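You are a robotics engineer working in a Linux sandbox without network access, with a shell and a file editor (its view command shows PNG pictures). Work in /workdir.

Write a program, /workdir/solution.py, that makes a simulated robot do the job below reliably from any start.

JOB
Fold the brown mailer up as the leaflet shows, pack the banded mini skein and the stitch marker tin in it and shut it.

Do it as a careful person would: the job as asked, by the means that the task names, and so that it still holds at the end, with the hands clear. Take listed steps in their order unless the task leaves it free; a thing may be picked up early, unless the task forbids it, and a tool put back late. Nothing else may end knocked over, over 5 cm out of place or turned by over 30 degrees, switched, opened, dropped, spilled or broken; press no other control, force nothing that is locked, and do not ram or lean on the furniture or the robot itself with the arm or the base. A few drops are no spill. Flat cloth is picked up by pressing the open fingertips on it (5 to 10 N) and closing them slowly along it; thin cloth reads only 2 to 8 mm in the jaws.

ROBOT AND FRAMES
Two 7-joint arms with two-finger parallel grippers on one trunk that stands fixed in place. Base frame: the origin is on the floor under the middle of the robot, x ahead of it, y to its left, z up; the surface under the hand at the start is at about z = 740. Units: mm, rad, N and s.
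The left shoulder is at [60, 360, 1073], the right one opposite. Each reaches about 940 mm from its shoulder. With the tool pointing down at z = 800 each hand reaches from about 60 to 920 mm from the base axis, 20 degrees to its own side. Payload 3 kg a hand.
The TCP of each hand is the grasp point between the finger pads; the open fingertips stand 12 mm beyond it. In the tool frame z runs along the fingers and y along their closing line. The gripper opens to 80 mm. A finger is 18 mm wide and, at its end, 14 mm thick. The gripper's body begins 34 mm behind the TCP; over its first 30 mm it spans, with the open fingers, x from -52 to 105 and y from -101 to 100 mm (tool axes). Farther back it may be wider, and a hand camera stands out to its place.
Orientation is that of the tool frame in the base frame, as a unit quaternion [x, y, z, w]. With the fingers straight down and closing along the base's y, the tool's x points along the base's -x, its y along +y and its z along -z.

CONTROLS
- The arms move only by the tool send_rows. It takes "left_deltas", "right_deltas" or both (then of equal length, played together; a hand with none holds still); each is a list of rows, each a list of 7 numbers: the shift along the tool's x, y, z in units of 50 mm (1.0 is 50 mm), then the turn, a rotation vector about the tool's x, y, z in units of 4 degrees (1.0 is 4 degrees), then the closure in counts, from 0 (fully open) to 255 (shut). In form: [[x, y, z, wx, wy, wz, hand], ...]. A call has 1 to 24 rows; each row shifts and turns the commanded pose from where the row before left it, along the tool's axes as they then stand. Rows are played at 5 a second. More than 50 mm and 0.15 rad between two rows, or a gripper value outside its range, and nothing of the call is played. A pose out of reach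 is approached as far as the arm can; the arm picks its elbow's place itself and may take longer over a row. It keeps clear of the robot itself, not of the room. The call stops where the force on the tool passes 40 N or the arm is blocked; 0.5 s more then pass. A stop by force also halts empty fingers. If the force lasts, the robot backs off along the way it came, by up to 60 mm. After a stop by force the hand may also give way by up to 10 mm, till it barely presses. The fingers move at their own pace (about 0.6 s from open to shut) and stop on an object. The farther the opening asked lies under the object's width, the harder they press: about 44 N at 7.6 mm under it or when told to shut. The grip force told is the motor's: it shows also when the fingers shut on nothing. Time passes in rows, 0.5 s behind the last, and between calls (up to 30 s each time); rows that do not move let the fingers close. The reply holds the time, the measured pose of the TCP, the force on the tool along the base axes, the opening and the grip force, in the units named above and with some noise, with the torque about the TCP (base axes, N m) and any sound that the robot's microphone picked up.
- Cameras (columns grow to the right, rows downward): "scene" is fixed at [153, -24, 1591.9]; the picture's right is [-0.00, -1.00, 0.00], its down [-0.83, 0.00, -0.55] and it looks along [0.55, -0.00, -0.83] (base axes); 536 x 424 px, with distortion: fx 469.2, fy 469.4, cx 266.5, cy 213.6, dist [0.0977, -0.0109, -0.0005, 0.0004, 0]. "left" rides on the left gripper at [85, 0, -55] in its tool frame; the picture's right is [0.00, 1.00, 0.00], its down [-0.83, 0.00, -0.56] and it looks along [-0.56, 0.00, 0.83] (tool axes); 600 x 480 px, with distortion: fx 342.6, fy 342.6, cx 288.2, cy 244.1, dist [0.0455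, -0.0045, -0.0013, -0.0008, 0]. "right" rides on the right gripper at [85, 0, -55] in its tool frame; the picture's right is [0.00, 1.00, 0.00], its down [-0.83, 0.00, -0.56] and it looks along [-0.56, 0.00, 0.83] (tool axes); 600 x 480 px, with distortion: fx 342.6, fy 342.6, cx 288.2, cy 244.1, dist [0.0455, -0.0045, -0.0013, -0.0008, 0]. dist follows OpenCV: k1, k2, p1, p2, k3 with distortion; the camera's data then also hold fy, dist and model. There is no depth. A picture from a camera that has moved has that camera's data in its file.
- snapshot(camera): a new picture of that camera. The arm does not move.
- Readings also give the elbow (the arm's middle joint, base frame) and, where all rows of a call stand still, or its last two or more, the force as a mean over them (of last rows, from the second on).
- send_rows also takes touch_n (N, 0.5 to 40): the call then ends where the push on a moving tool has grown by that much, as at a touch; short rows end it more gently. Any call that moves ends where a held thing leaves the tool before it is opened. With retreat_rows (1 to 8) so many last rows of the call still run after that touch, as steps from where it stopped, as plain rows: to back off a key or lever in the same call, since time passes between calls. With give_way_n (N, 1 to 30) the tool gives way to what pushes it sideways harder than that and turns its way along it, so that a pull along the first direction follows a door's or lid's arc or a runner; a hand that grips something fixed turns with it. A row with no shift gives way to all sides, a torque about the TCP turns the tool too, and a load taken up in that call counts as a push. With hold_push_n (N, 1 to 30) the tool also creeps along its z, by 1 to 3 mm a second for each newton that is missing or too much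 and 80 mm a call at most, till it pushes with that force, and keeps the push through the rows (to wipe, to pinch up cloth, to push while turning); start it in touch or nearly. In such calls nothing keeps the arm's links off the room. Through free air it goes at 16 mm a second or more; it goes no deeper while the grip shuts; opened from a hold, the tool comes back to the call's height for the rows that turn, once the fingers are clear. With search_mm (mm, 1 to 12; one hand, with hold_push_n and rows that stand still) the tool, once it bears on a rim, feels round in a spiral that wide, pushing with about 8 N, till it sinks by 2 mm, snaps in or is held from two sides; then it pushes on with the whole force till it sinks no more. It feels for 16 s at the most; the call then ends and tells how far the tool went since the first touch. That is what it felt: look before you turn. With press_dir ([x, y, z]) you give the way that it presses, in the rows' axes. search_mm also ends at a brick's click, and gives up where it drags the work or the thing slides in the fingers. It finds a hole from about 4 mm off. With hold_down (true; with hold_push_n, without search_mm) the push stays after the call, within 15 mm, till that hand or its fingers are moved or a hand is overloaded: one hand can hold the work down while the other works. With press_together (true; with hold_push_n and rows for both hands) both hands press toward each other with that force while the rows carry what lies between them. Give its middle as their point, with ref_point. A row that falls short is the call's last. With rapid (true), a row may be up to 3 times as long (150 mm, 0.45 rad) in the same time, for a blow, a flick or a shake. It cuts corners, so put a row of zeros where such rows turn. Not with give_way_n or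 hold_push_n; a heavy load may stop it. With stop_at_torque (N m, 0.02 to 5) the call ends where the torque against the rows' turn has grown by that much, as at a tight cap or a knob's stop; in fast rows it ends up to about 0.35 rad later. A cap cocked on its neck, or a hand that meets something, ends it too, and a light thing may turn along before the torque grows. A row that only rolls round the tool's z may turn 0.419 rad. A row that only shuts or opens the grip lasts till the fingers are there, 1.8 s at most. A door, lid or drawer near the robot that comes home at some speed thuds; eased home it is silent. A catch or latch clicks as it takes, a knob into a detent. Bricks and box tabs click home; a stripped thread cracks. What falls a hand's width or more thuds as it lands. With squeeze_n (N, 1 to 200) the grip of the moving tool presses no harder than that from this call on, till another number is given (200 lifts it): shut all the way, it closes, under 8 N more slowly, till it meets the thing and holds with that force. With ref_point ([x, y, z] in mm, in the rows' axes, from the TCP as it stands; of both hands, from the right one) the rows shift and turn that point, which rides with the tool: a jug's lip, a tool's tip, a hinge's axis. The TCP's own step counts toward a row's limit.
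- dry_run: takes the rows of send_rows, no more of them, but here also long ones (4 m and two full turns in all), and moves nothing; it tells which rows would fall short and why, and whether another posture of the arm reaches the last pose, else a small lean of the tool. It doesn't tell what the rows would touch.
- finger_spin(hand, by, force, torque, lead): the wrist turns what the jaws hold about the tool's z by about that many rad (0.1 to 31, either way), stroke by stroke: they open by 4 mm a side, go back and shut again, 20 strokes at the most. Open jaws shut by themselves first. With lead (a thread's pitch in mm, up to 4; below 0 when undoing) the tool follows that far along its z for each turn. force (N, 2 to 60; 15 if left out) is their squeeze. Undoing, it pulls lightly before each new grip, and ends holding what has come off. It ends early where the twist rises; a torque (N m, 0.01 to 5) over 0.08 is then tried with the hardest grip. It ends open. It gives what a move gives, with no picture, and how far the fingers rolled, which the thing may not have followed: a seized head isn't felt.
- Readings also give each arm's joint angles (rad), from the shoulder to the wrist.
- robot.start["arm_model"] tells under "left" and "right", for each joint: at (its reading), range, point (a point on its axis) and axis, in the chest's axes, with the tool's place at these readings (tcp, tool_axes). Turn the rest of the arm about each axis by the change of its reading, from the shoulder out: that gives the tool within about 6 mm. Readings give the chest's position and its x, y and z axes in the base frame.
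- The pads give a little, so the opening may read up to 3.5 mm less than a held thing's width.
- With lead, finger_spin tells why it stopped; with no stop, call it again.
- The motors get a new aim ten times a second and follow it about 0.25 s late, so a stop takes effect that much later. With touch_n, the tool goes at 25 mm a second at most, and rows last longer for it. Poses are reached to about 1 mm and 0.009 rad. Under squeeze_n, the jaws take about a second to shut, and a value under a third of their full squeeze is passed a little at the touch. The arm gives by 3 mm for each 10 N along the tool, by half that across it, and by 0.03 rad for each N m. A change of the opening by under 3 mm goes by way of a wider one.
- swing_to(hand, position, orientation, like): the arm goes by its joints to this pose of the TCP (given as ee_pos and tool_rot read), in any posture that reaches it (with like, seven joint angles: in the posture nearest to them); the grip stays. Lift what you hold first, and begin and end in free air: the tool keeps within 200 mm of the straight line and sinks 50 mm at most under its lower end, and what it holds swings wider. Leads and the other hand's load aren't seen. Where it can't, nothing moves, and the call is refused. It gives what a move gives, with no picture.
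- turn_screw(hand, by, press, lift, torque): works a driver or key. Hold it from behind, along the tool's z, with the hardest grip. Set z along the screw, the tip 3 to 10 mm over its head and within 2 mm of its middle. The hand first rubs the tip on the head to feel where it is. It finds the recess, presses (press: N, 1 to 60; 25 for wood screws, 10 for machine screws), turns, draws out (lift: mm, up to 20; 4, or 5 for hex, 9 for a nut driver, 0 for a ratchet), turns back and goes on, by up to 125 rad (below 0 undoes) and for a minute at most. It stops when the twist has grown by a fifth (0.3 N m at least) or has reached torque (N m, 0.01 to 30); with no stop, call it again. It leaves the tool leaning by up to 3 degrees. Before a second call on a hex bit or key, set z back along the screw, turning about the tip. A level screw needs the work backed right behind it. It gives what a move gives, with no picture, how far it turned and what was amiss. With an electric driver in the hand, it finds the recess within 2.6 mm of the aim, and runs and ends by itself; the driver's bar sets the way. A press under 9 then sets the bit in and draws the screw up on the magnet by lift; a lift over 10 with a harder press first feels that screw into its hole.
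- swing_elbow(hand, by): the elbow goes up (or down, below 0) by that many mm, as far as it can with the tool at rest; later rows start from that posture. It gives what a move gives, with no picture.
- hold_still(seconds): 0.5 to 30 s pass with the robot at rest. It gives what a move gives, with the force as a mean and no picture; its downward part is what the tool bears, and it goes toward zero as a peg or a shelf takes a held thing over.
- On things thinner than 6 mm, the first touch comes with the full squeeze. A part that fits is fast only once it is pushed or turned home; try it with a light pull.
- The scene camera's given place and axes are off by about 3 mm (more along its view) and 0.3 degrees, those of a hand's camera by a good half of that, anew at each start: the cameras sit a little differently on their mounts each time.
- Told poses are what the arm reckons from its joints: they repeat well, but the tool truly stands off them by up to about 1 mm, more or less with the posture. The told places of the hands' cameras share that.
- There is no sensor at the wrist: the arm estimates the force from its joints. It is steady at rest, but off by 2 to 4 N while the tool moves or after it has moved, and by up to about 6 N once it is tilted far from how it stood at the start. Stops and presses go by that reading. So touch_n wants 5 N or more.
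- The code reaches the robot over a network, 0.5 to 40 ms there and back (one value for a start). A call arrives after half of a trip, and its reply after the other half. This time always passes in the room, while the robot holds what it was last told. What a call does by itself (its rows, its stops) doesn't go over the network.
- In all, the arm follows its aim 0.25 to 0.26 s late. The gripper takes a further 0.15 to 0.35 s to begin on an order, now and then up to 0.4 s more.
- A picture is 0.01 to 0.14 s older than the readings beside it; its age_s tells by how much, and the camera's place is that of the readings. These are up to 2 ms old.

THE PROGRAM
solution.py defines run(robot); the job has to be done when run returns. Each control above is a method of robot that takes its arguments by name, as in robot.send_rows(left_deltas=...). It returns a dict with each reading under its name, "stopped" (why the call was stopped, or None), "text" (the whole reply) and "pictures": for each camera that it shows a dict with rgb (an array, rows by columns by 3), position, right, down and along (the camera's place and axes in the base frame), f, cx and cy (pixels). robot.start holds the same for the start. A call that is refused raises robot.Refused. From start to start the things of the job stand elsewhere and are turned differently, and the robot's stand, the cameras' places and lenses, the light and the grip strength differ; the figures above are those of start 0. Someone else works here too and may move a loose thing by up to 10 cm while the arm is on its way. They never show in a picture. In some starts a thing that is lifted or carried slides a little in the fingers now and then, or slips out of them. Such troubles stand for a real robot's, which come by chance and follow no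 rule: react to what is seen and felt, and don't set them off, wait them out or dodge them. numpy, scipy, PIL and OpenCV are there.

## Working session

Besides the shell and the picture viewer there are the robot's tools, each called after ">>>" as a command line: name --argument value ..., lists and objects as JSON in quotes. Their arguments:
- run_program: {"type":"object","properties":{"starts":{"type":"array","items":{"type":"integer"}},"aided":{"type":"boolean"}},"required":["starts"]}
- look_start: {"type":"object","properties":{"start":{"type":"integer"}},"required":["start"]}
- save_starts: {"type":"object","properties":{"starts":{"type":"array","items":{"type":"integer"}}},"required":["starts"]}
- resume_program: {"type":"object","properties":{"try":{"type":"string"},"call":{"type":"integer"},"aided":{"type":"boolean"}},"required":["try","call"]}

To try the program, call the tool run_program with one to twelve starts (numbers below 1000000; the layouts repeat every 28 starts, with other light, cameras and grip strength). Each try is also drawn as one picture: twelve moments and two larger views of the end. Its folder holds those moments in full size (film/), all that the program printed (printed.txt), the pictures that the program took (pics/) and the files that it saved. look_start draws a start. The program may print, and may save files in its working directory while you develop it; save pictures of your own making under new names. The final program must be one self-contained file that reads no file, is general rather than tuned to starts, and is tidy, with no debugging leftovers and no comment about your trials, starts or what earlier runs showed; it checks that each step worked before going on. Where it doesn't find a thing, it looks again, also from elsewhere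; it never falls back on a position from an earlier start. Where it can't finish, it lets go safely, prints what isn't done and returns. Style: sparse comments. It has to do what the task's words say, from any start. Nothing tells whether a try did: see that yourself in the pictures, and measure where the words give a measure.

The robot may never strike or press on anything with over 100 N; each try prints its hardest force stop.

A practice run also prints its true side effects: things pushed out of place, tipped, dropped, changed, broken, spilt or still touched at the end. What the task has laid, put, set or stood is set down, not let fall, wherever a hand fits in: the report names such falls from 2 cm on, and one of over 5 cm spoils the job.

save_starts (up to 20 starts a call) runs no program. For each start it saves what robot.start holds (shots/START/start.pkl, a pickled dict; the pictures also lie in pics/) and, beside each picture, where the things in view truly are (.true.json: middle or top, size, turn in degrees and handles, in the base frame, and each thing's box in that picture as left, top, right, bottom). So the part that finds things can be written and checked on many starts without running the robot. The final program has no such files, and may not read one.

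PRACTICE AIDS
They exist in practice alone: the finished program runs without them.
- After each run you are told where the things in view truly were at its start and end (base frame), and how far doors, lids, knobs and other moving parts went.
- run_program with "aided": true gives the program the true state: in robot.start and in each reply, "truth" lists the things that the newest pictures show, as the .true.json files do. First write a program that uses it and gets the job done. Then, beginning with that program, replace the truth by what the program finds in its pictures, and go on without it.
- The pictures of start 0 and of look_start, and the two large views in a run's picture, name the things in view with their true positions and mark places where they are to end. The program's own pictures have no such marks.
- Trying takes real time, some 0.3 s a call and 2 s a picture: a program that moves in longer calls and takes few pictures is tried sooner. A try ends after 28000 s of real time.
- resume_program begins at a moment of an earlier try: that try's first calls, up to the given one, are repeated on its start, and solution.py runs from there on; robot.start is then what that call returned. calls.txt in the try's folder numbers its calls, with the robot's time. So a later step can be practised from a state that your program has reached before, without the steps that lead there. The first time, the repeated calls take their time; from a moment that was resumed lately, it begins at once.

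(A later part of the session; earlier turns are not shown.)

View /workdir/runs/089_start603551/film.png

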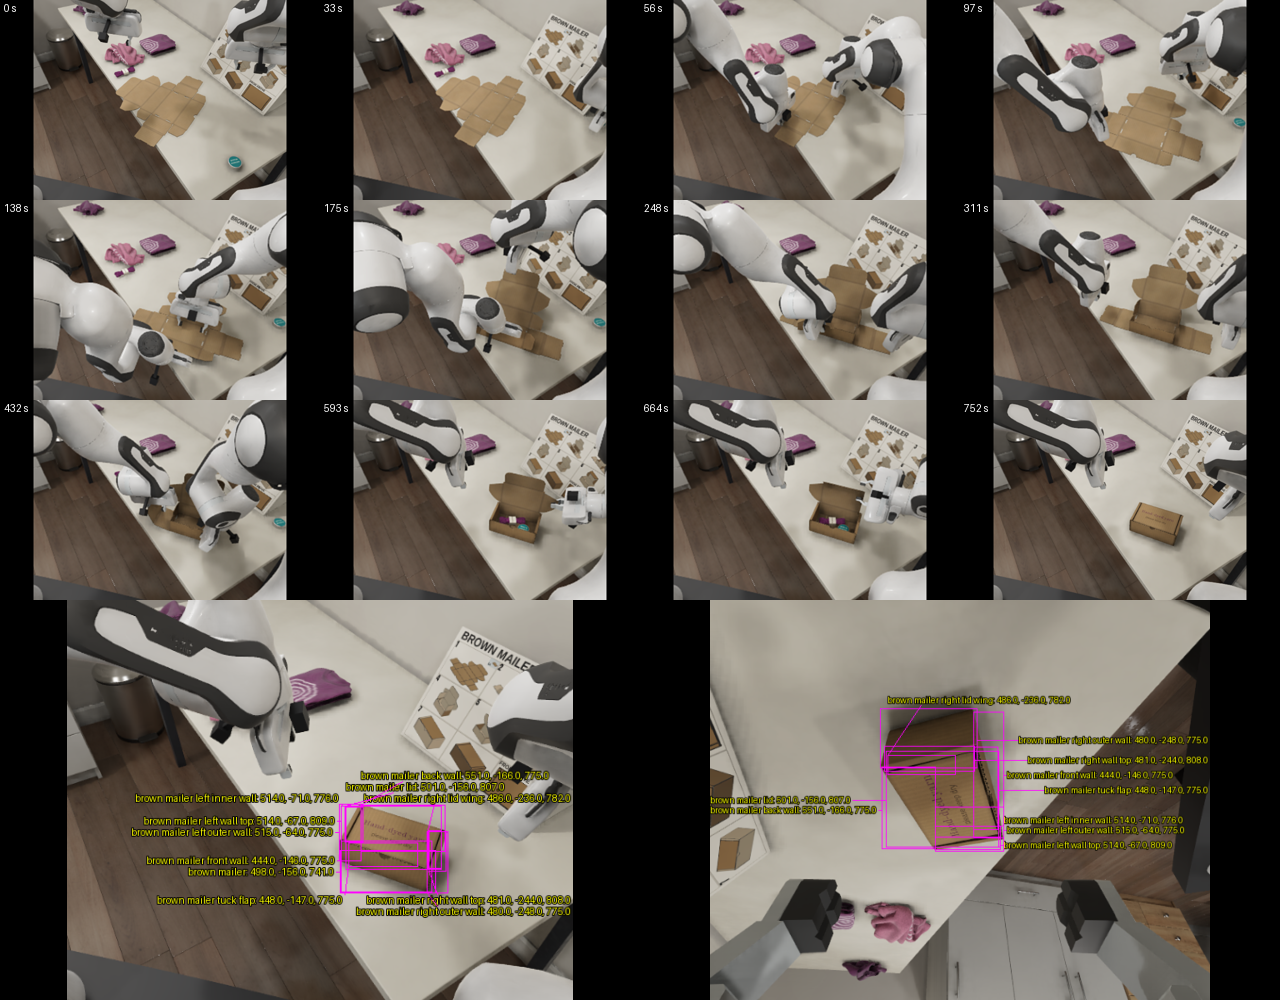

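```bash
cd /workdir; cat dev/job.py
```

```text
# The job

class Job:
    def __init__(self, robot):
        self.a, self.cameras = Arms(robot), {h: Camera() for h in HANDS}
        self.mailer = self.plan = self.seen = self.load = self.task = self.aim = None
        self.things, self.mirror, self.let_in, self.lid_home, self.used_grips = {}, 1, set(), False, []

    @property
    def M(self):
        return self.mailer.place()

    def chooser(self, box=None):
        return Chooser(self.plan, self.things, self.used_grips, box)

    def views(self, *hands, zoom=1):
        return [View(*self.a.snapshot(h), self.cameras[h], zoom) for h in hands or HANDS]

    def overview(self):
        """Yields ever more pictures of the table from high above."""
        a, shots = self.a, []
        for stops in ([(690, 80, 250), (410, 115, 285)], [(560, 320, 240), (560, -180, 240)]):
            for x, y, apart in stops:
                between = Place([x, self.mirror * y, TABLE], 0)
                a.travel({h: between.at([0, -SIDE[h] * apart, 380], down(180, -11), 80) for h in HANDS}, 280)
                shots += [(h, a.snapshot(h)) for h in HANDS]
            for h in () if self.plan else HANDS:
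                self.cameras[h].white = colour_cast([s[0]['rgb'] for k, s in shots if k == h])
            yield [View(*s, self.cameras[h]) for h, s in shots]

    def survey(self):
        for views in self.overview():
            self.mailer, self.things = find_blank(views), {name: T for name in WIDTH if (T := find_thing(name, views))}
            if self.mailer and len(self.things) == 2:
                break
        else:
            raise Trouble('the flat mailer, the skein or the tin is not in sight')
        middle = self.M.world(grid(PIVOT, 70, 7, 3))
        for camera in self.cameras.values():
            seen = np.concatenate([v.sample(v.tan, middle)[v.sample(v.clear, middle) > .99]
                                   for v in views if v.camera is camera])
            camera.card *= np.median(seen) / .14 if len(seen) > 20 else 1
        self.plan = Plan(Table(views, self.mailer, self.things), self.M, (1, -1) if self.mirror > 0 else (1,))
        if self.plan.work.side < 0:
            self.a, self.mirror = Arms(Mirrored(self.a.robot, self.a.last)), -1
            self.cameras = {OTHER[h]: camera for h, camera in self.cameras.items()}
            self.survey()

    def stand_by(self, *hands, outward=10):
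        ahead = {h: Place([*SHOULDER[h][:2], TABLE], -outward * SIDE[h]) for h in hands}
        self.a.stand({h: ahead[h].at([380, 0, 290], down(-140 * SIDE[h])) for h in hands}, 280)

    def search(self, name):
        """Looks for a thing that has gone astray; tells whether it lies outside the box."""
        found = next(filter(None, (find_thing(name, views) for views in self.overview())), None)
        if found and (np.abs(self.M.local(found.o)[:2]) < [95, 56]).all():
            self.let_in.add(name)
        elif found:
            self.things[name] = found
        self.look()
        return name in self.things

    def take(self, name, h, grip, height):
        a, T, (tips, R, gap) = self.a, self.things.pop(name), grip
        self.stand_by(OTHER[h], outward=50)
        self.used_grips.append(T.at(tips, R))
        a.travel({h: T.at(tips + [0, 0, 55 + 160 * over(0, R[2, 0])], R, 80)}, height)
        seen = find_thing(name, self.views(h), T.o, 150)
        if not seen:
            raise Trouble('the %s is no longer there' % name)
        seen = Place(seen.o, T.yaw + (name == 'skein') * wrap(2 * (seen.yaw - T.yaw)) / 2)
        if np.linalg.norm(seen.o - T.o) > 15 or abs(seen.yaw - T.yaw) > 15:
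            self.things[name] = seen
            raise Trouble('the %s was moved' % name)
        a.move(h, seen.at(tips + [0, 0, 30], R, gap))
        if a.move(h, seen.at(tips, R), step=3, touch_n=9):
            raise Trouble('the fingers met something beside the %s' % name)
        a.move(h, *[seen.at(tips - [0, 0, 14 * abs(R[2, 1])], R, 0)] * 7, squeeze_n=20)
        if astray(name, self.views(h, zoom=.4)[0], seen, tips, R) > (20 if name == 'skein' else 10):
            raise Trouble('the %s is not gripped where it should be' % name)
        self.load = name, h, a.aim[h]
        a.shift(h, UP * 15, step=8, carry=True)
        self.check_load()

    def check_load(self):
        name, h, _ = self.load
        if not WIDTH[name] * (.2 if name == 'skein' else .85) < self.a.width(h) < WIDTH[name] + 8:
            self.load = None
            raise Trouble('the %s is not in the fingers' % name)

    def set_down(self, p, R, height, spare=20, nudge=0):
        a, (name, h, _) = self.a, self.load
        a.travel({h: (p + UP * 25, R, None)}, height, step=25, carry=True)
        self.check_load()
        a.move(h, (p, R, None), step=3, touch_n=9, carry=True)
        self.load = None
        if np.any(nudge):
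            a.shift(h, nudge + UP, step=3)
        a.jaws(h, 0, squeeze_n=1)
        a.jaws(h, WIDTH[name] + spare, squeeze_n=200)
        a.leave(h, (a.aim[h][0] + UP * 25, R, None))

    def headroom(self, h, goal):
        """How high to carry a thing, so that it passes over the standing lid where the way crosses the box."""
        x, y, _ = self.M.local(np.linspace(self.a.aim[h][0], goal, 20)).T
        return 300 if ((np.abs(x) < 200) & (np.abs(y - 60) < 150)).any() else 160

    def put_by(self, name, box=None):
        h, grip, spot = self.chooser(box).parking(name)
        self.take(name, h, grip, 270 if box else 130)
        self.set_down(*spot.at(*grip)[:2], 270 if box else 42)
        self.things[name] = spot

    def slide(self, way):
        """Cages the flat blank between both hands and slides it as far as they reach; returns the rest of the way."""
        a, (n, pair) = self.a, best_stroke(way)
        if n < 2:
            raise Trouble('the blank is out of reach')

        def cage(*stops, **opts):
            return a.play({h: [notch(W, pair[h], clear, floor[h] + z) for W, clear, z in stops] for h in HANDS}, **opts)
        self.stand_by(*HANDS)
        a.travel({h: notch(way[0], pair[h], 8, 40) for h in HANDS}, 130)
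        seen = self.mailer.fit(self.views(zoom=.4), dict(x=5, y=5, yaw=2))
        M, floor = seen.place(), dict.fromkeys(HANDS, 0)
        if seen.share < .6 or np.linalg.norm(M.o - way[0].o) > 15:
            raise Trouble('the blank is not where it was')
        cage((M, 8, 32), (M, 8, 8), step=10)
        cage((M, 8, 4), step=2)
        floor = {h: a.feel_table(h) for h in HANDS}
        cage((M, 8, 1), step=.6)
        cage((M, 1.5, 1), step=3)
        for i in range(1, n, 6):
            if cage(*[(W, 1.5, 1) for W in way[i:min(i + 6, n)]], step=20, touch_n=20):
                n = 1 + np.argmin([sum(np.linalg.norm(notch(W, pair[h], 1.5, 1)[0] - a.pose(h)[0]) for h in HANDS)
                                   for W in way[:n]])
                a.aim = {h: a.pose(h) for h in HANDS}
                break
            for h in HANDS:
                a.sync(h)
        cage((way[n - 1], 8, 5), (way[n - 1], 8, 60))
        self.mailer = self.mailer.but(pose_of(way[n - 1]))
        return way[n - 1:]

    def bring(self):
        """Clears the way and slides the blank to where the hands reach all round it."""
        self.survey()
        for name in WIDTH:
            if self.chooser().badly_placed(name):
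                self.put_by(name)
        way = self.plan.way
        for _ in range(8):
            if len(way) > 1:
                way = self.slide(way)
        self.look()
        if np.linalg.norm(self.M.o - way[-1].o) > 15 or abs(wrap(self.M.yaw - way[-1].yaw)) > 6:
            raise Trouble('the blank did not follow the hands')
        for spot, heading in (([190, 150, 230], 65), ([190, 40 + over(410, self.M.o[0]), 150], -65)):
            self.a.travel({h: self.M.of(h).at(spot, down(heading), 80) for h in HANDS})
            self.seen += self.views()
        self.mailer = calibrate(self.mailer, self.seen)

    def look(self, aim=(), hands=HANDS):
        """Looks at the mailer from the side; aim holds what the last moves should have made of it."""
        a, M = self.a, self.M

        def post(h, turn):
            sides = np.arange(np.interp(M.o[0], [380, 500], [25, -20]), 61, 5) + turn
            posts = [M.of(h).at([200 * cos(side), 200 * sin(side), 270 + turn], down(side, 15), 80) for side in sides]
            return next((p for p in posts if stretch(h, p) > 265), posts[-1])
        for turn, stray in ((0, 1), (25, 3), (12, 6)):
            a.stand({h: post(h, turn) for h in hands})
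            self.seen = self.views(*hands)
            found = self.mailer.follow(self.seen, dict(aim), stray)
            if found.share > .6:
                self.mailer = found
                return
        raise Trouble('the mailer cannot be made out in the pictures')

    def share_inside(self, name, spot, half):
        points = self.M.world(grid(spot, half, 2, 20))
        within = np.abs(self.M.local(points)[..., 1]) < 50
        return max(np.mean(TINT[name](v.sample(v.rgb, points)) * within) for v in self.seen)

    def packed(self, name):
        if self.share_inside(name, (0, 0), 80) > .01:
            return True
        return name not in self.things and not self.search(name) and name in self.let_in

    def start_walls(self):
        Folder(self.a).start_walls(self.M, self.mailer['front'], self.mailer['tuck'])

    def walls(self):
        f, raised = Folder(self.a), self.mailer['back'] > 30
        if raised:
            f.prop_front(self.M)
        else:
            f.fold_front(self.M)
            f.pull_back(self.M, self.mailer.place_of('tuck'))
        f.fold_back(self.M, 95 if raised else 156)

    def ears(self, h):
        f, M = Folder(self.a), self.plan.work
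        f.hold_front(OTHER[h], self.M, M)
        self.mailer = self.mailer.but(pose_of(M))
        f.fold_ears(h, M)
        f.drop_front(OTHER[h], M)

    def start_sides(self):
        Folder(self.a).start_sides(self.M, {h: self.mailer[h + ' inner'] for h in HANDS})

    def side(self):
        """Locks one more side; one that has sprung open waits until the other holds the back wall up."""
        f, M, m = Folder(self.a), self.plan.work, self.mailer
        sprung = {h: m[h + ' outer'] > 30 and m[h + ' top'] + m[h + ' inner'] > 65
                  for h in HANDS[::-1] if h not in self.locked}
        h = min(sprung, key=sprung.get)
        if sprung[h] and not self.locked:
            raise Trouble('both sides have sprung open')
        self.aim = dict.fromkeys(('back', h + ' outer', h + ' top', h + ' inner'), 90)
        f.hold_front(OTHER[h], self.M, M, 45)
        self.mailer = m.but(pose_of(M))
        if m[h + ' outer'] < 30:
            f.raise_side(h, M, self.mailer.place_of(h + ' inner'))
        f.roll_side(h, M, not self.locked, m['lid'], sprung[h])
        self.mailer = self.mailer.but({h + ' ' + part: 90 for part in ('outer', 'top', 'inner', 'front ear', 'back ear')})

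    @property
    def locked(self):
        return [h for h in HANDS if self.mailer[h + ' outer'] > 75]

    def pack(self, name):
        self.plan.shrink_to(self.M)
        if name not in self.things and not self.search(name):
            raise Trouble('the %s is not in sight' % name)
        a, M = self.a, self.M
        if self.chooser(M).picks(name, self.things[name], True)[0][0] > 30:
            self.put_by(name, M)
        _, h, (tips, R, gap) = self.chooser(M).picks(name, self.things[name], True)[0]
        if name == 'skein':
            ahead = R[0, 0] * tips[0] < 0
            end, hold = h if ahead else OTHER[h], rot('x', 40) @ rot('y', 9) @ down(-22 if ahead else 158)
            spot, above, back = [-5, 13, 70], [-5, -7, 155], 0
        else:
            # The tin is pushed back, since the tuck flap needs the strip along the front wall.
            end, hold = min(HANDS, key=lambda k: self.share_inside('skein', (SIDE[k] * 65, 0), 40)), tilted(-12)
            spot, above, back = [39, -22, 17], [39, -18, 107], 14
        self.take(name, h, (tips, R, gap), 270)
        beside, level = M.of(h).world([205, -20, 175]), down(heading_of(M.of(end).at(spot, hold)[1]))
        a.travel({h: (beside, level, None)}, self.headroom(h, beside), step=25, carry=True)
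        self.look(hands=[OTHER[h]])
        self.stand_by(OTHER[h])
        self.check_load()
        M, N = self.M.of(end), self.M.of(h)
        p, R, _ = M.at(spot, hold)
        way = [(N.world([140, -70, 195]), level, None)] if name == 'skein' else []
        if way and h == 'right':
            # The near arm's wrist has to swing outward on the way, or it ends at its stop.
            way.append((N.world([0, -60, 200]), N.R @ rot('x', 20) @ rot('y', -35) @ N.R.T @ level, None))
        way.append(M.at(above, hold))
        a.move(h, *way, (p + UP * 25, R, None), step=20, carry=True)
        self.let_in.add(name)
        self.set_down(p, R, 0, 6, M.R @ [0, back, 0])
        a.move(h, *way[::-1], (N.world([170, -90, 280]), level, None))
        a.settle(h)

    @property
    def lid(self):
        return self.mailer['lid'] + self.mailer['back'] - 90

    def crease(self):
        Closer(self.a).crease(self.M, self.lid, self.mailer['tuck'])

    def lower(self):
        Closer(self.a).lower(self.M, self.lid, self.mailer['left wing'])

    def shut(self):
        tucked = self.lid > 58 and self.mailer['tuck'] > 75
        if self.lid > 42 and not tucked:
            Closer(self.a).reopen(self.M, self.lid, self.mailer['tuck'])
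            self.look({'lid': 30})
        self.lid_home = Closer(self.a).tuck_in(self.M, tucked)

    def let_go(self):
        """Sets down what is carried, opens both hands and lifts them clear."""
        a = self.a
        a.aim = {h: a.pose(h) for h in HANDS}
        if self.load:
            with suppress(Trouble):
                self.check_load()
                _, h, (p, R) = self.load
                self.set_down(p, R, self.headroom(h, p))
        self.load = None
        for h in HANDS:
            with suppress(Trouble):
                a.jaws(h, min(a.width(h) + 24, 80), squeeze_n=200)
                a.shift(h, -10 * a.aim[h][1][:, 2])
                a.jaws(h, 80)
        for h in HANDS * 2:
            p, R = a.aim[h]
            if p[2] < TABLE + 270:
                p = p - 70 * R[:, 2]
                with suppress(Trouble):
                    a.leave(h, (p, R, None), (A([*p[:2], TABLE + 290]), R, None), step=15)

    def tried(self, action):
        try:
            action()
            return True
        except Trouble as trouble:
            print('Hitch:', trouble)
            self.let_go()
            return False

    def steps(self):
        """Yields what is to be done, how, the crease angles that it should leave, and the test of it."""
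        def past(angle, *creases):
            return lambda: all(self.mailer[c] > angle for c in creases)
        ears = {h: (h + ' front ear', h + ' back ear') for h in HANDS}
        yield 'lifting the front and back', self.start_walls, {'front': 20, 'tuck': 20}, past(LIFTED, 'front', 'tuck')
        yield ('folding the front and back', self.walls,
               {'front': 89, 'back': 80, 'lid': -8, 'tuck': 15, **dict.fromkeys(sum(ears.values(), ()), -13)},
               past(68, 'front', 'back'))
        for h in HANDS[::-1]:
            yield ('folding the ears in', partial(self.ears, h), {'back': 70, **dict(zip(ears[h], (93, 84)))},
                   past(68, *ears[h]))
        yield ('lifting the sides', self.start_sides, {'left inner': 17, 'right inner': 17},
               past(LIFTED, 'left inner', 'right inner'))
        yield 'locking the first side', self.side, {}, lambda: self.locked
        yield 'locking the second side', self.side, {}, lambda: len(self.locked) == 2
        for name in WIDTH:
            yield 'packing the ' + name, partial(self.pack, name), {}, partial(self.packed, name)
        yield ('creasing the flaps of the lid', self.crease, {'tuck': 56, 'right wing': 92},
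               lambda: self.mailer['tuck'] > 42 and self.mailer['right wing'] > 75)
        yield ('lowering the lid', self.lower, {'lid': 32, 'left wing': 92},
               lambda: self.lid > 15 and self.mailer['left wing'] > 75)
        yield 'shutting the lid', self.shut, {'lid': 94, 'tuck': 86}, lambda: self.lid_home and self.lid > 85

    def work(self):
        self.task = 'laying the blank out'
        if not any(self.tried(self.bring) for _ in range(6)):
            raise Trouble('it failed six times')
        for self.task, action, self.aim, done in self.steps():
            for _ in range(6):
                self.tried(action)
                self.look(self.aim)
                if done():
                    break
            else:
                raise Trouble('it failed six times')


def run(robot):
    job = Job(robot)
    try:
        job.work()
        print('The mailer is folded, packed and shut.')
    except Exception as trouble:
        job.let_go()
        print('Not done: %s and all that follows it (%s).' % (job.task, trouble))
```

```bash
cd /workdir; cat dev/base.py
```

```text
"""Folds the brown mailer, packs the skein and the tin in it and shuts it.

Lengths are in mm and angles in degrees. The mailer's own frame has its origin under the middle of its base,
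with x toward its right side and y toward its lid.
"""
import itertools
import re
from contextlib import suppress
from functools import partial

import numpy as np
import cv2
from scipy.optimize import least_squares
from scipy.spatial.transform import Rotation as Rot

A = np.array
UP = A([0., 0., 1.])
HANDS = ('left', 'right')
SIDE = {'left': -1, 'right': 1}
OTHER = {'left': 'right', 'right': 'left'}
SHOULDER = {'left': A([60, 360, 1073.]), 'right': A([60, -360, 1073.])}
TIP, TABLE = 12., 740.
EASY_POSTURE = [.12, .3, .09, 2., 0., .9, -.8]


class Trouble(Exception):
    pass


def unit(v):
    v = A(v, float)
    return v / np.linalg.norm(v)


def rot(axis, deg):
    return Rot.from_euler(axis, deg, degrees=True).as_matrix()


def sin(deg):
    return np.sin(np.radians(deg))


def cos(deg):
    return np.cos(np.radians(deg))


def wrap(deg):
    return (deg + 180) % 360 - 180


def over(value, limit):
    return np.maximum(A(value) - limit, 0)


def ramp(value, low, high):
    return np.clip((value - low) / (high - low), 0, 1)


def corners(*spans):
    return A(list(itertools.product(*spans)), float)


def grid(centre, half, step, z):
    """Points of a level square; rows run along x and columns along y."""
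    d = np.arange(-half, half + step / 2, step)
    return np.stack(np.broadcast_arrays(centre[0] + d[:, None], centre[1] + d, float(z)), -1)


# Moving the arms

def down(heading, lean=0):
    """Fingers down, camera toward the heading; the wrist leans toward the camera's side."""
    return rot('z', heading) @ rot('y', lean) @ np.diag([1., -1., -1.])


class Place:
    """A frame on the table; with side = -1 its x axis is mirrored."""

    def __init__(self, origin, yaw, side=1):
        self.o, self.yaw, self.side = A(origin, float), yaw, side
        self.R = rot('z', yaw) @ np.diag([side, 1., 1.])

    def of(self, hand):
        return Place(self.o, self.yaw, SIDE[hand])

    def at(self, p, R, gap=None, ref=(0, 0, TIP)):
        """The hand pose that puts the tool point ref at p."""
        tcp = self.o + self.R @ (A(p, float) - R @ A(ref, float))
        return tcp, self.R @ R @ np.diag([1., self.side, 1.]), gap

    def world(self, p):
        return self.o + A(p, float) @ self.R.T

    def local(self, P):
        return (A(P, float) - self.o) @ self.R


def heading_of(R):
    return np.degrees(np.arctan2(R[0, 1], -R[1, 1]))


def twist(h, pose):
    """How far the wrist is rolled from the middle of its range, which ends at about 160 degrees."""
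    x, y, _ = pose[0] - SHOULDER[h]
    return wrap(heading_of(pose[1]) - np.degrees(np.arctan2(y, x)) + 134 * SIDE[h])


def wrist(h, pose):
    """Where the forearm ends, behind the hand and beside its axis."""
    p, R = pose[:2]
    return p + R @ (88 * unit((SHOULDER[h] - p) @ R * [1, 1, 0]) - 207 * UP)


def stretch(h, pose):
    """The distance from the shoulder to the wrist, which can be from about 220 to 718."""
    return np.linalg.norm(wrist(h, pose) - SHOULDER[h])


class Mirrored:
    """The robot as seen in a mirror along its middle, for work on its left side."""
    FLIPS = {'deltas': [1, -1, 1, -1, 1, -1, 1], 'tool_rot': [-1, 1, -1, 1], 'orientation': [-1, 1, -1, 1],
             **dict.fromkeys(('ee_pos', 'elbow', 'position', 'press_dir', 'wrist_force', 'mean force'), [1, -1, 1])}

    def __init__(self, robot, readings):
        self.robot, self.Refused, self.start = robot, robot.Refused, self.flip(readings)

    def __getattr__(self, name):
        return lambda **args: self.flip(getattr(self.robot, name)(**self.flip(args)))

    def flip(self, values):
        out = {}
        for key, value in values.items():
            hand, _, rest = key.partition('_')
            kind, key = (rest, OTHER[hand] + '_' + rest) if hand in HANDS else (key, key)
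            if kind == 'deltas':
                value = [[v * f for v, f in zip(row, self.FLIPS[kind])] for row in value]
            elif kind in self.FLIPS:
                value = (A(value) * self.FLIPS[kind]).tolist()
            elif kind in ('hand', 'camera'):
                value = OTHER[value]
            elif kind == 'pictures':
                vectors = 'position', 'right', 'down', 'along'
                value = {OTHER.get(name, name): {**shot, **{k: A(shot[k]) * [1, -1, 1] for k in vectors}}
                         for name, shot in value.items()}
            out[key] = value
        return out


class Arms:
    def __init__(self, robot):
        self.robot = robot
        self.last = robot.start
        self.gap = {h: float(robot.start[h + '_width']) for h in HANDS}
        self.aim = {h: self.pose(h) for h in HANDS}
        self.clicks = 0

    def pose(self, h):
        return A(self.last[h + '_ee_pos'], float), Rot.from_quat(self.last[h + '_tool_rot']).as_matrix()

    def point(self, h, ref=(0, 0, TIP)):
        p, R = self.pose(h)
        return p + R @ A(ref, float)

    def force(self, h):
        return A(self.last.get(h + '_mean force', self.last[h + '_wrist_force']), float)

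    def width(self, h):
        return self.last[h + '_width']

    def note(self, reply):
        self.last = reply
        self.clicks += str(reply.get('heard')).count('click')

    def wait(self, seconds):
        self.note(self.robot.hold_still(seconds=seconds))

    def move(self, h, *poses, **opts):
        return self.play({h: poses}, **opts)

    def shift(self, h, by, gap=None, **opts):
        p, R = self.aim[h]
        return self.move(h, (p + by, R, gap), **opts)

    def sync(self, h):
        self.aim[h] = (self.pose(h)[0], self.aim[h][1])

    def true_up(self, *hands):
        """In free air the measured pose tells the commanded one, which shifts where the arm falls a little short."""
        if any(np.linalg.norm(self.pose(h)[0] - self.aim[h][0]) > 1.5 for h in hands):
            self.wait(.5)
            for h in hands:
                self.sync(h)

    def leave(self, h, *poses, **opts):
        self.move(h, *poses, **opts)
        self.true_up(h)

    def feel_table(self, h):
        """Lowers the fingertips from just above the table and tells at what height they meet it."""
        self.shift(h, UP * (TABLE - 4.5 - self.point(h)[2]), step=.4, touch_n=6)
        reached = self.point(h)[2] - TABLE
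        height = reached if reached > -2 else .2
        self.move(h, (self.pose(h)[0] + UP * (height + 1.5 - reached), self.aim[h][1], None), step=2)
        self.sync(h)
        return height

    def settle(self, h):
        """Brings the arm into its easy posture, with the hand where it is."""
        p, R = self.aim[h]
        with suppress(self.robot.Refused):
            self.note(self.robot.swing_to(hand=h, position=p.tolist(), orientation=Rot.from_matrix(R).as_quat().tolist(),
                                          like=EASY_POSTURE))

    def travel(self, goals, height=0, **opts):
        """Goes up, across at no less than that height of the fingertips, and down, turning each wrist within its range."""
        paths = {}
        for h, (p, R, gap) in goals.items():
            p0, R0 = self.aim[h]
            a, b = (A([*q[:2], max(q[2], TABLE + TIP + height)]) for q in (p0, p))
            turn, about = heading_of(R) - heading_of(R0), twist(h, (p, R)) - twist(h, (p0, R0))
            turn = about + wrap(turn - about)
            lean = Rot.from_matrix((rot('z', turn) @ R0).T @ R).as_rotvec()
            paths[h] = [(a + (b - a) * t, rot('z', turn * t) @ R0 @ Rot.from_rotvec(lean * t).as_matrix(),
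                         gap if t else None) for t in np.linspace(0, 1, 4)] + [(p, R, gap)]
        self.play(paths, **opts)
        self.true_up(*goals)

    def stand(self, goals, height=0):
        """Travels to poses in free air and settles there, and also on the way if the arms get no farther."""
        for _ in range(2):
            try:
                return self.travel(goals, height)
            except Trouble:
                pass
            finally:
                for h in goals:
                    self.settle(h)

    def snapshot(self, h):
        return self.robot.snapshot(camera=h)['pictures'][h], self.last

    def jaws(self, h, gap, **opts):
        self.move(h, *[(*self.aim[h], gap)] * 2, **opts)
        return self.width(h)

    def play(self, paths, step=40., turn=8.4, carry=False, **opts):
        """Moves the hands through their lists of (position, rotation, gap); tells whether a touch ended it."""
        rows = self.subdivide(paths, step, turn)
        while rows:
            part, rows, before = rows[:24], rows[24:], dict(self.aim)
            deltas = {h + '_deltas': [self.row(h, *r[h]) for r in part] for h in paths}
            self.note(self.robot.send_rows(**deltas, **opts))
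            why = self.last['stopped'] or ''
            short = [v for k, v in self.last.items() if 'out of reach' in k]
            if 'as much as was asked' in why and not short:
                for h in paths:
                    self.aim[h] = self.nearest(h, [before[h]] + [r[h][:2] for r in part])
                return True
            if not (why or short):
                continue
            for h in HANDS if why else paths:
                self.aim[h] = self.pose(h)
            if 'touch_n' in opts and 'force on the tool' in why:
                return True
            if short or carry or 'left the tool' not in why:
                raise Trouble(why or 'out of reach: %s' % short[0])
            done = re.search(r'row (\d+)', why)
            rest = (part[int(done[1]):] if done else []) + rows or part[-1:]
            rows = self.subdivide({h: [r[h] for r in rest] for h in paths}, step, turn)
        return False

    def subdivide(self, paths, step, turn):
        now = {h: (*self.aim[h], self.gap[h]) for h in paths}
        rows = []
        for goals in zip(*paths.values()):
            legs = {h: (p - now[h][0], Rot.from_matrix(now[h][1].T @ R).as_rotvec(), now[h][2] if g is None else g)
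                    for h, (p, R, g) in zip(paths, goals)}
            size = max(max(np.linalg.norm(d) / step, np.degrees(np.linalg.norm(w)) / turn) for d, w, _ in legs.values())
            n = max(1, int(np.ceil(size - 1e-6)))
            rows += [{h: (now[h][0] + d * k / n, now[h][1] @ Rot.from_rotvec(w * k / n).as_matrix(), g)
                      for h, (d, w, g) in legs.items()} for k in range(1, n + 1)]
            now = rows[-1]
        return rows

    def row(self, h, p, R, gap):
        p0, R0 = self.aim[h]
        self.aim[h], self.gap[h] = (p, R), gap
        turn = np.degrees(Rot.from_matrix(R0.T @ R).as_rotvec())
        return [*map(float, R0.T @ (p - p0) / 50), *map(float, turn / 4), int(np.clip(round(255 - gap * 255 / 80), 0, 255))]

    def nearest(self, h, line):
        here, spots = self.pose(h)[0], []
        for (a, _), (b, R) in zip(line, line[1:]):
            t = np.clip((here - a) @ (b - a) / max((b - a) @ (b - a), 1e-9), 0, 1)
            spots.append((a + t * (b - a), R))
        return min(spots, key=lambda s: np.linalg.norm(s[0] - here))
```

```bash
cd /workdir; for d in runs/071_* runs/078_*; do echo "== $d"; awk '/STEP 7/,/STEP 8/' $d/log.txt | grep -v DRIFT | grep -E "set_down" | cut -c1-170 | tail -6; done 2>/dev/null | head -120
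```

```text
== runs/071_start0
251 497s set_down l(-377 275 33.8)w55.1  
268 532s set_down l(-4 14 96.0)w14.0 |S 510 -134 815 y999 t99 
269 534s set_down l(-4 14 71.0)w14.0 |S 511 -135 791 y999 t99 
270 536s set_down l(-4 14 71.0)w22.0  
271 537s set_down l(-4 15 71.0)w41.0 |S 527 -107 755 y999 t99 
272 538s set_down l(-4 14 95.0)w41.0  
== runs/071_start1
260 521s set_down l(-6 14 94.8)w15.2  
261 524s set_down l(-5 15 70.1)w15.2 |S 510 -76 791 y999 t99 
262 525s set_down l(-5 15 70.1)w22.6  
263 526s set_down l(-5 15 70.1)w41.4 |S 522 -55 755 y999 t99 
264 527s set_down l(-6 14 94.3)w41.4  
== runs/071_start2
258 519s set_down l(-5 14 95.5)w16.0  
259 522s set_down l(-4 14 70.2)w16.0 |S 507 -174 792 y999 t99 
260 522s set_down l(-4 14 70.2)w23.0  
261 524s set_down l(-4 14 70.2)w41.1 |S 528 -156 755 y999 t99 
262 524s set_down l(-4 15 95.7)w41.1  
== runs/071_start24
275 553s set_down l(-300 238 33.4)w54.7  
291 585s set_down l(-4 13 95.5)w16.6  
292 587s set_down l(-3 13 70.8)w16.6 |S 509 -174 791 y999 t99 
293 589s set_down l(-3 13 70.7)w24.8  
294 590s set_down l(-3 13 70.7)w40.8 |S 523 -146 755 y999 t99 
295 590s set_down l(-4 13 95.1)w40.8  
== runs/071_start25
276 564s set_down l(5 14 96.7)w15.0  
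277 566s set_down l(5 14 71.2)w15.0 |S 519 -48 795 y999 t99 
278 567s set_down l(4 14 71.2)w25.5  
279 568s set_down l(4 14 71.2)w41.4 |S 528 -85 761 y999 t99 
280 569s set_down l(4 14 96.1)w41.4  
== runs/071_start6
252 500s set_down l(4 14 95.0)w15.3  
253 502s set_down l(5 13 70.6)w15.3 |S 519 -132 791 y999 t99 
254 503s set_down l(5 13 70.6)w20.8  
255 504s set_down l(5 13 70.6)w40.8 |S 528 -164 761 y999 t99 
256 505s set_down l(4 14 94.9)w40.8  
== runs/071_start7
== runs/071_start8
264 540s set_down l(5 13 95.1)w15.8  
265 542s set_down l(4 14 70.1)w15.8 |S 511 198 789 y999 t99 
266 544s set_down l(4 14 70.0)w22.2 |S 509 199 791 y999 t99 
267 544s set_down l(4 14 70.0)w41.2 |S 533 168 761 y999 t99 
268 545s set_down l(4 14 95.3)w41.2  
== runs/078_start126056
274 538s set_down l(-6 14 94.9)w13.3  
275 540s set_down l(-5 15 70.2)w13.3 |S 512 -135 793 y999 t99 
276 542s set_down l(-5 15 70.0)w26.2 |S 508 -134 791 y999 t99 
277 543s set_down l(-5 15 70.0)w41.0 |S 530 -117 755 y999 t99 
278 544s set_down l(-6 15 94.8)w41.0  
== runs/078_start236851
257 506s set_down l(-4 13 95.5)w15.0  
258 508s set_down l(-3 14 70.0)w15.0 |S 513 -175 793 y999 t99 
259 509s set_down l(-3 14 70.1)w21.9 |S 511 -175 792 y999 t99 
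260 510s set_down l(-3 14 70.0)w40.8 |S 531 -159 755 y999 t99 
261 511s set_down l(-5 13 94.6)w40.8  
== runs/078_start334073
297 602s set_down l(-5 13 94.7)w13.3  
298 604s set_down l(-5 14 70.1)w13.3 |S 508 -175 796 y999 t99 
299 605s set_down l(-5 14 70.2)w24.3 |S 510 -173 791 y999 t99 
300 606s set_down l(-5 14 70.2)w41.4 |S 524 -155 755 y999 t99 
301 607s set_down l(-5 13 94.3)w41.4  
== runs/078_start54698
274 540s set_down l(-5 15 95.5)w16.7  
275 543s set_down l(-5 15 70.2)w16.7 |S 526 -131 792 y999 t99 
276 544s set_down l(-5 15 70.2)w24.7 |S 526 -133 793 y999 t99 
277 545s set_down l(-5 15 70.2)w40.7 |S 538 -112 755 y999 t99 
278 546s set_down l(-5 15 94.6)w40.7  
== runs/078_start781797
292 599s set_down l(5 14 95.1)w15.1  
293 601s set_down l(5 14 70.5)w15.1 |S 519 -87 791 y999 t99 
294 602s set_down l(5 14 70.4)w22.4  
295 603s set_down l(5 14 70.5)w41.6 |S 513 -114 755 y999 t99 
296 604s set_down l(5 14 95.3)w41.6  
== runs/078_start794722
299 588s set_down l(-5 13 94.7)w13.5  
300 590s set_down l(-5 13 70.0)w13.5 |S 508 -170 791 y999 t99 
301 591s set_down l(-5 13 70.0)w23.2 |S 508 -172 791 y999 t99 
302 592s set_down l(-5 13 69.9)w41.5 |S 524 -152 755 y999 t99 
303 593s set_down l(-5 13 94.9)w41.5  
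== runs/078_start80672
288 560s set_down l(5 14 94.2)w15.1  
289 562s set_down l(5 14 69.9)w15.1 |S 511 137 792 y999 t99 
290 563s set_down l(5 14 69.8)w22.9 |S 515 137 792 y999 t99 
291 564s set_down l(5 14 69.8)w40.8 |S 522 107 755 y999 t99 
292 564s set_down l(4 15 94.4)w40.8  
== runs/078_start86850
257 519s set_down l(5 14 95.2)w16.8  
258 522s set_down l(4 15 70.2)w16.8 |S 522 -89 793 y999 t99 
259 523s set_down l(4 15 70.2)w25.0  
260 524s set_down l(4 15 70.3)w41.2 |S 524 -116 755 y999 t99 
261 525s set_down l(4 15 95.1)w41.2  
```

```bash
cd /workdir; for d in runs/089_*; do echo "== $d"; awk '/STEP 7/,/STEP 8/' $d/log.txt | grep -v DRIFT | grep -E "STEP 7|set_down" | cut -c1-120 | tail -6 | head -4; done; cat dev/mk.sh; sed -n 1,200p dev/dbg.py 2>/dev/null | head -120; ls dev
```

```text
== runs/089_start315814
STEP 7 packing the skein after call 282
299 583s set_down l(517 -148 95.8)w16.5  
300 585s set_down l(517 -148 70.6)w16.5  
301 586s set_down l(517 -148 70.5)w22.7  
== runs/089_start37753
STEP 7 packing the skein after call 276
293 589s set_down l(515 -119 95.1)w14.2  
294 592s set_down l(515 -119 69.5)w14.2  
295 593s set_down l(515 -119 70.3)w21.4  
== runs/089_start425689
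STEP 7 packing the skein after call 282
299 570s set_down l(518 -147 95.1)w15.4  
300 572s set_down l(519 -147 70.8)w15.4  
301 573s set_down l(519 -147 70.7)w21.8  
== runs/089_start496720
STEP 7 packing the skein after call 295
312 607s set_down l(517 -107 95.3)w15.0  
313 610s set_down l(517 -107 70.2)w15.0  
314 611s set_down l(517 -107 70.1)w22.2  
== runs/089_start558862
STEP 7 packing the skein after call 269
286 564s set_down l(494 139 95.2)w14.8  
287 566s set_down l(494 139 70.5)w14.8  
288 568s set_down l(494 139 70.4)w25.6  
== runs/089_start603551
STEP 7 packing the skein after call 244
261 524s set_down l(518 -150 95.3)w17.2  
262 526s set_down l(519 -150 70.3)w17.0  
263 528s set_down l(518 -150 70.3)w25.5  
== runs/089_start69965
STEP 7 packing the skein after call 248
266 538s set_down l(515 178 94.8)w16.0  
267 541s set_down l(515 178 70.0)w16.0  
268 542s set_down l(515 178 70.0)w22.2  
== runs/089_start742622
STEP 7 packing the skein after call 275
292 568s set_down l(513 -156 94.4)w16.4  
293 571s set_down l(514 -156 69.5)w16.4  
294 572s set_down l(514 -156 69.6)w24.2  
cd /workdir/dev; cat base.py dbg.py view.py model.py fold.py lid.py scene.py plan.py pack.py job.py e5.py > ../solution.py
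python3 - "$@" <<'P' >> ../solution.py
import sys,zlib,base64
a=sys.argv[1:]+['']*4
print('STATE = %r'%(base64.b64encode(zlib.compress(open('/workdir/runs/%s/state%s.pkl'%(a[0],a[1]),'rb').read())) if a[0] else None))
print('LAST =',a[2] or 99); print('REDO =',a[3] or 0)
P
python3 -m py_compile ../solution.py; python3 -m pyflakes ../solution.py 2>/dev/null | grep -v redefinition

import builtins, traceback, pickle
np.set_printoptions(precision=1, suppress=True, linewidth=200)
SHORT = {'front wall': 'F', 'back wall': 'B', 'lid': 'lid', 'tuck flap': 'tuck', 'left front ear': 'lfe', 'left back ear': 'lbe', 'right front ear': 'rfe', 'right back ear': 'rbe', 'left outer wall': 'lo', 'left wall top': 'lt', 'left inner wall': 'li', 'right outer wall': 'ro', 'right wall top': 'rt', 'right inner wall': 'ri', 'left lid wing': 'lw', 'right lid wing': 'rw'}
TRUE = {}
FLIP = [1]

def print(*a, f='log.txt', **k):
    with open(f, 'a') as fh:
        builtins.print(*a, file=fh, **k)

def angles(T, old={}):
    s = ''
    for k, v in SHORT.items():
        t = T.get('brown mailer ' + k)
        if t and abs(t['now'] - old.get(v, 0)) > 1.5:
            old[v] = t['now']; s += '%s=%.0f ' % (v, t['now'])
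    for k, v in (('brown mailer', 'M'), ('banded mini skein', 'S'), ('stitch marker tin', 'T')):
        m = T.get(k)
        if m and np.abs(A([*m['centre'], m.get('yaw', 999), m.get('tilt', 99)]) - old.get(v, 0)).max() > 1.5:
            old[v] = [*m['centre'], m.get('yaw', 999), m.get('tilt', 99)]; s += '|%s %d %d %d y%d t%d' % (v, *old[v])
    return s

def true_place(r=None, k='brown mailer'):
    m = TRUE[k]
    return Place([m['centre'][0], m['centre'][1] * FLIP[0], 740], m['yaw'] if FLIP[0] > 0 else wrap(180 - m['yaw']))

def true_state():
    M = true_place()
    s = dict(x=M.o[0], y=M.o[1], z=740., yaw=M.yaw)
    for k in SHORT:
        if 'brown mailer ' + k in TRUE:
            n = k.replace(' wall', '').replace(' flap', '').replace('lid wing', 'wing')
            if FLIP[0] < 0 and n.split()[0] in HANDS: n = OTHER[n.split()[0]] + n[n.index(' '):]
            s[n] = TRUE['brown mailer ' + k]['now']
    return s

class Spy:
    def __init__(self, robot, n=0):
        self._r = robot; self.start = robot.start; self.Refused = robot.Refused; self.n = n; self.M = None
        TRUE.update({t['name']: t for t in robot.start.get('truth', [])})
    def __getattr__(self, name):
        def call(**k):
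            r = getattr(self._r, name)(**k)
            if name == 'dry_run': return r
            self.n += 1
            T = {t['name']: t for t in r.get('truth', [])}; TRUE.update({k: {**TRUE.get(k, {}), **t} for k, t in T.items()})
            st = [f for f in traceback.extract_stack()[:-1] if f.name not in ('play', 'move', 'shift', 'jaws', 'wait', 'leave', 'travel', '<lambda>', 'both', 'pinch')][-1]
            M = Place([*TRUE['brown mailer']['centre'][:2], 740], TRUE['brown mailer']['yaw']) if 'brown mailer' in TRUE else self.M() if self.M else Place([0, 0, 740], 0)
            s = ''
            for h in HANDS:
                if h + '_deltas' in k:
                    p = A(r[h + '_ee_pos']) + Rot.from_quat(r[h + '_tool_rot']).as_matrix()[:, 2] * TIP
                    F = A(r[h + '_wrist_force']) @ M.R
                    s += ' %s(%.0f %.0f %.1f)%sw%.1f' % (h[0], *M.local(p), 'F(%.0f %.0f %.0f)' % tuple(F) if np.linalg.norm(F) > 6 else '', r[h + '_width'])
            odd = [l[:130] for l in r['text'].split('\n') if not l.startswith(('left_', 'right_', 'chest', 'time', 'left joints', 'right joints', 'stops so')) and name not in ('snapshot', 'swing_to')]
            odd = ['touch' if 'as much as' in l else l for l in odd]
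            s += ' ' + angles(T) + ' ' + ' '.join(odd)
            if s.strip(): print('%d %.0fs %s%s' % (self.n, r.get('time', 0), st.name if name != 'snapshot' else 'pic', s))
            with open('trace.pkl', 'ab') as fh:
                pickle.dump((self.n, name, {a: b for a, b in r.items() if a != 'pictures'}), fh)
            return r
        return call
ast.py_
base.py
clr.py
dbg.py
e1.py
e2.py
e3.py
e4.py
e5.py
e6.py
e_side.py
ed.py
ed1.py
ed2.py
env.py
env2.py
env3.py
feas.pkl
feasA.pkl
feasB.pkl
fin.py
final.sh
fold.py
geo.py
job.py
joints.py
k1.py
k2.py
k3.py
k4.py
k5.py
kin.py
lay.py
leaf.pkl
leaf.py
lf2.py
lf3.py
lg.sh
lid.py
lidlog.sh
log.sh
logs.sh
lt.py
maps.py
mk.sh
model.py
mont.py
pack.py
pk.py
pk2.py
pk3.py
pk4.py
pk5.py
pk6.py
pk7.py
pk8.py
pk9.py
plan.py
scene.py
sk.py
sk2.py
sk3.py
sk4.py
sv.py
t1.py
t2.py
t3.py
t4.py
t5.py
t_plan.py
t_rec.py
t_tab.py
tab.py
tk.py
unused.py
view.py
vis0.py
```

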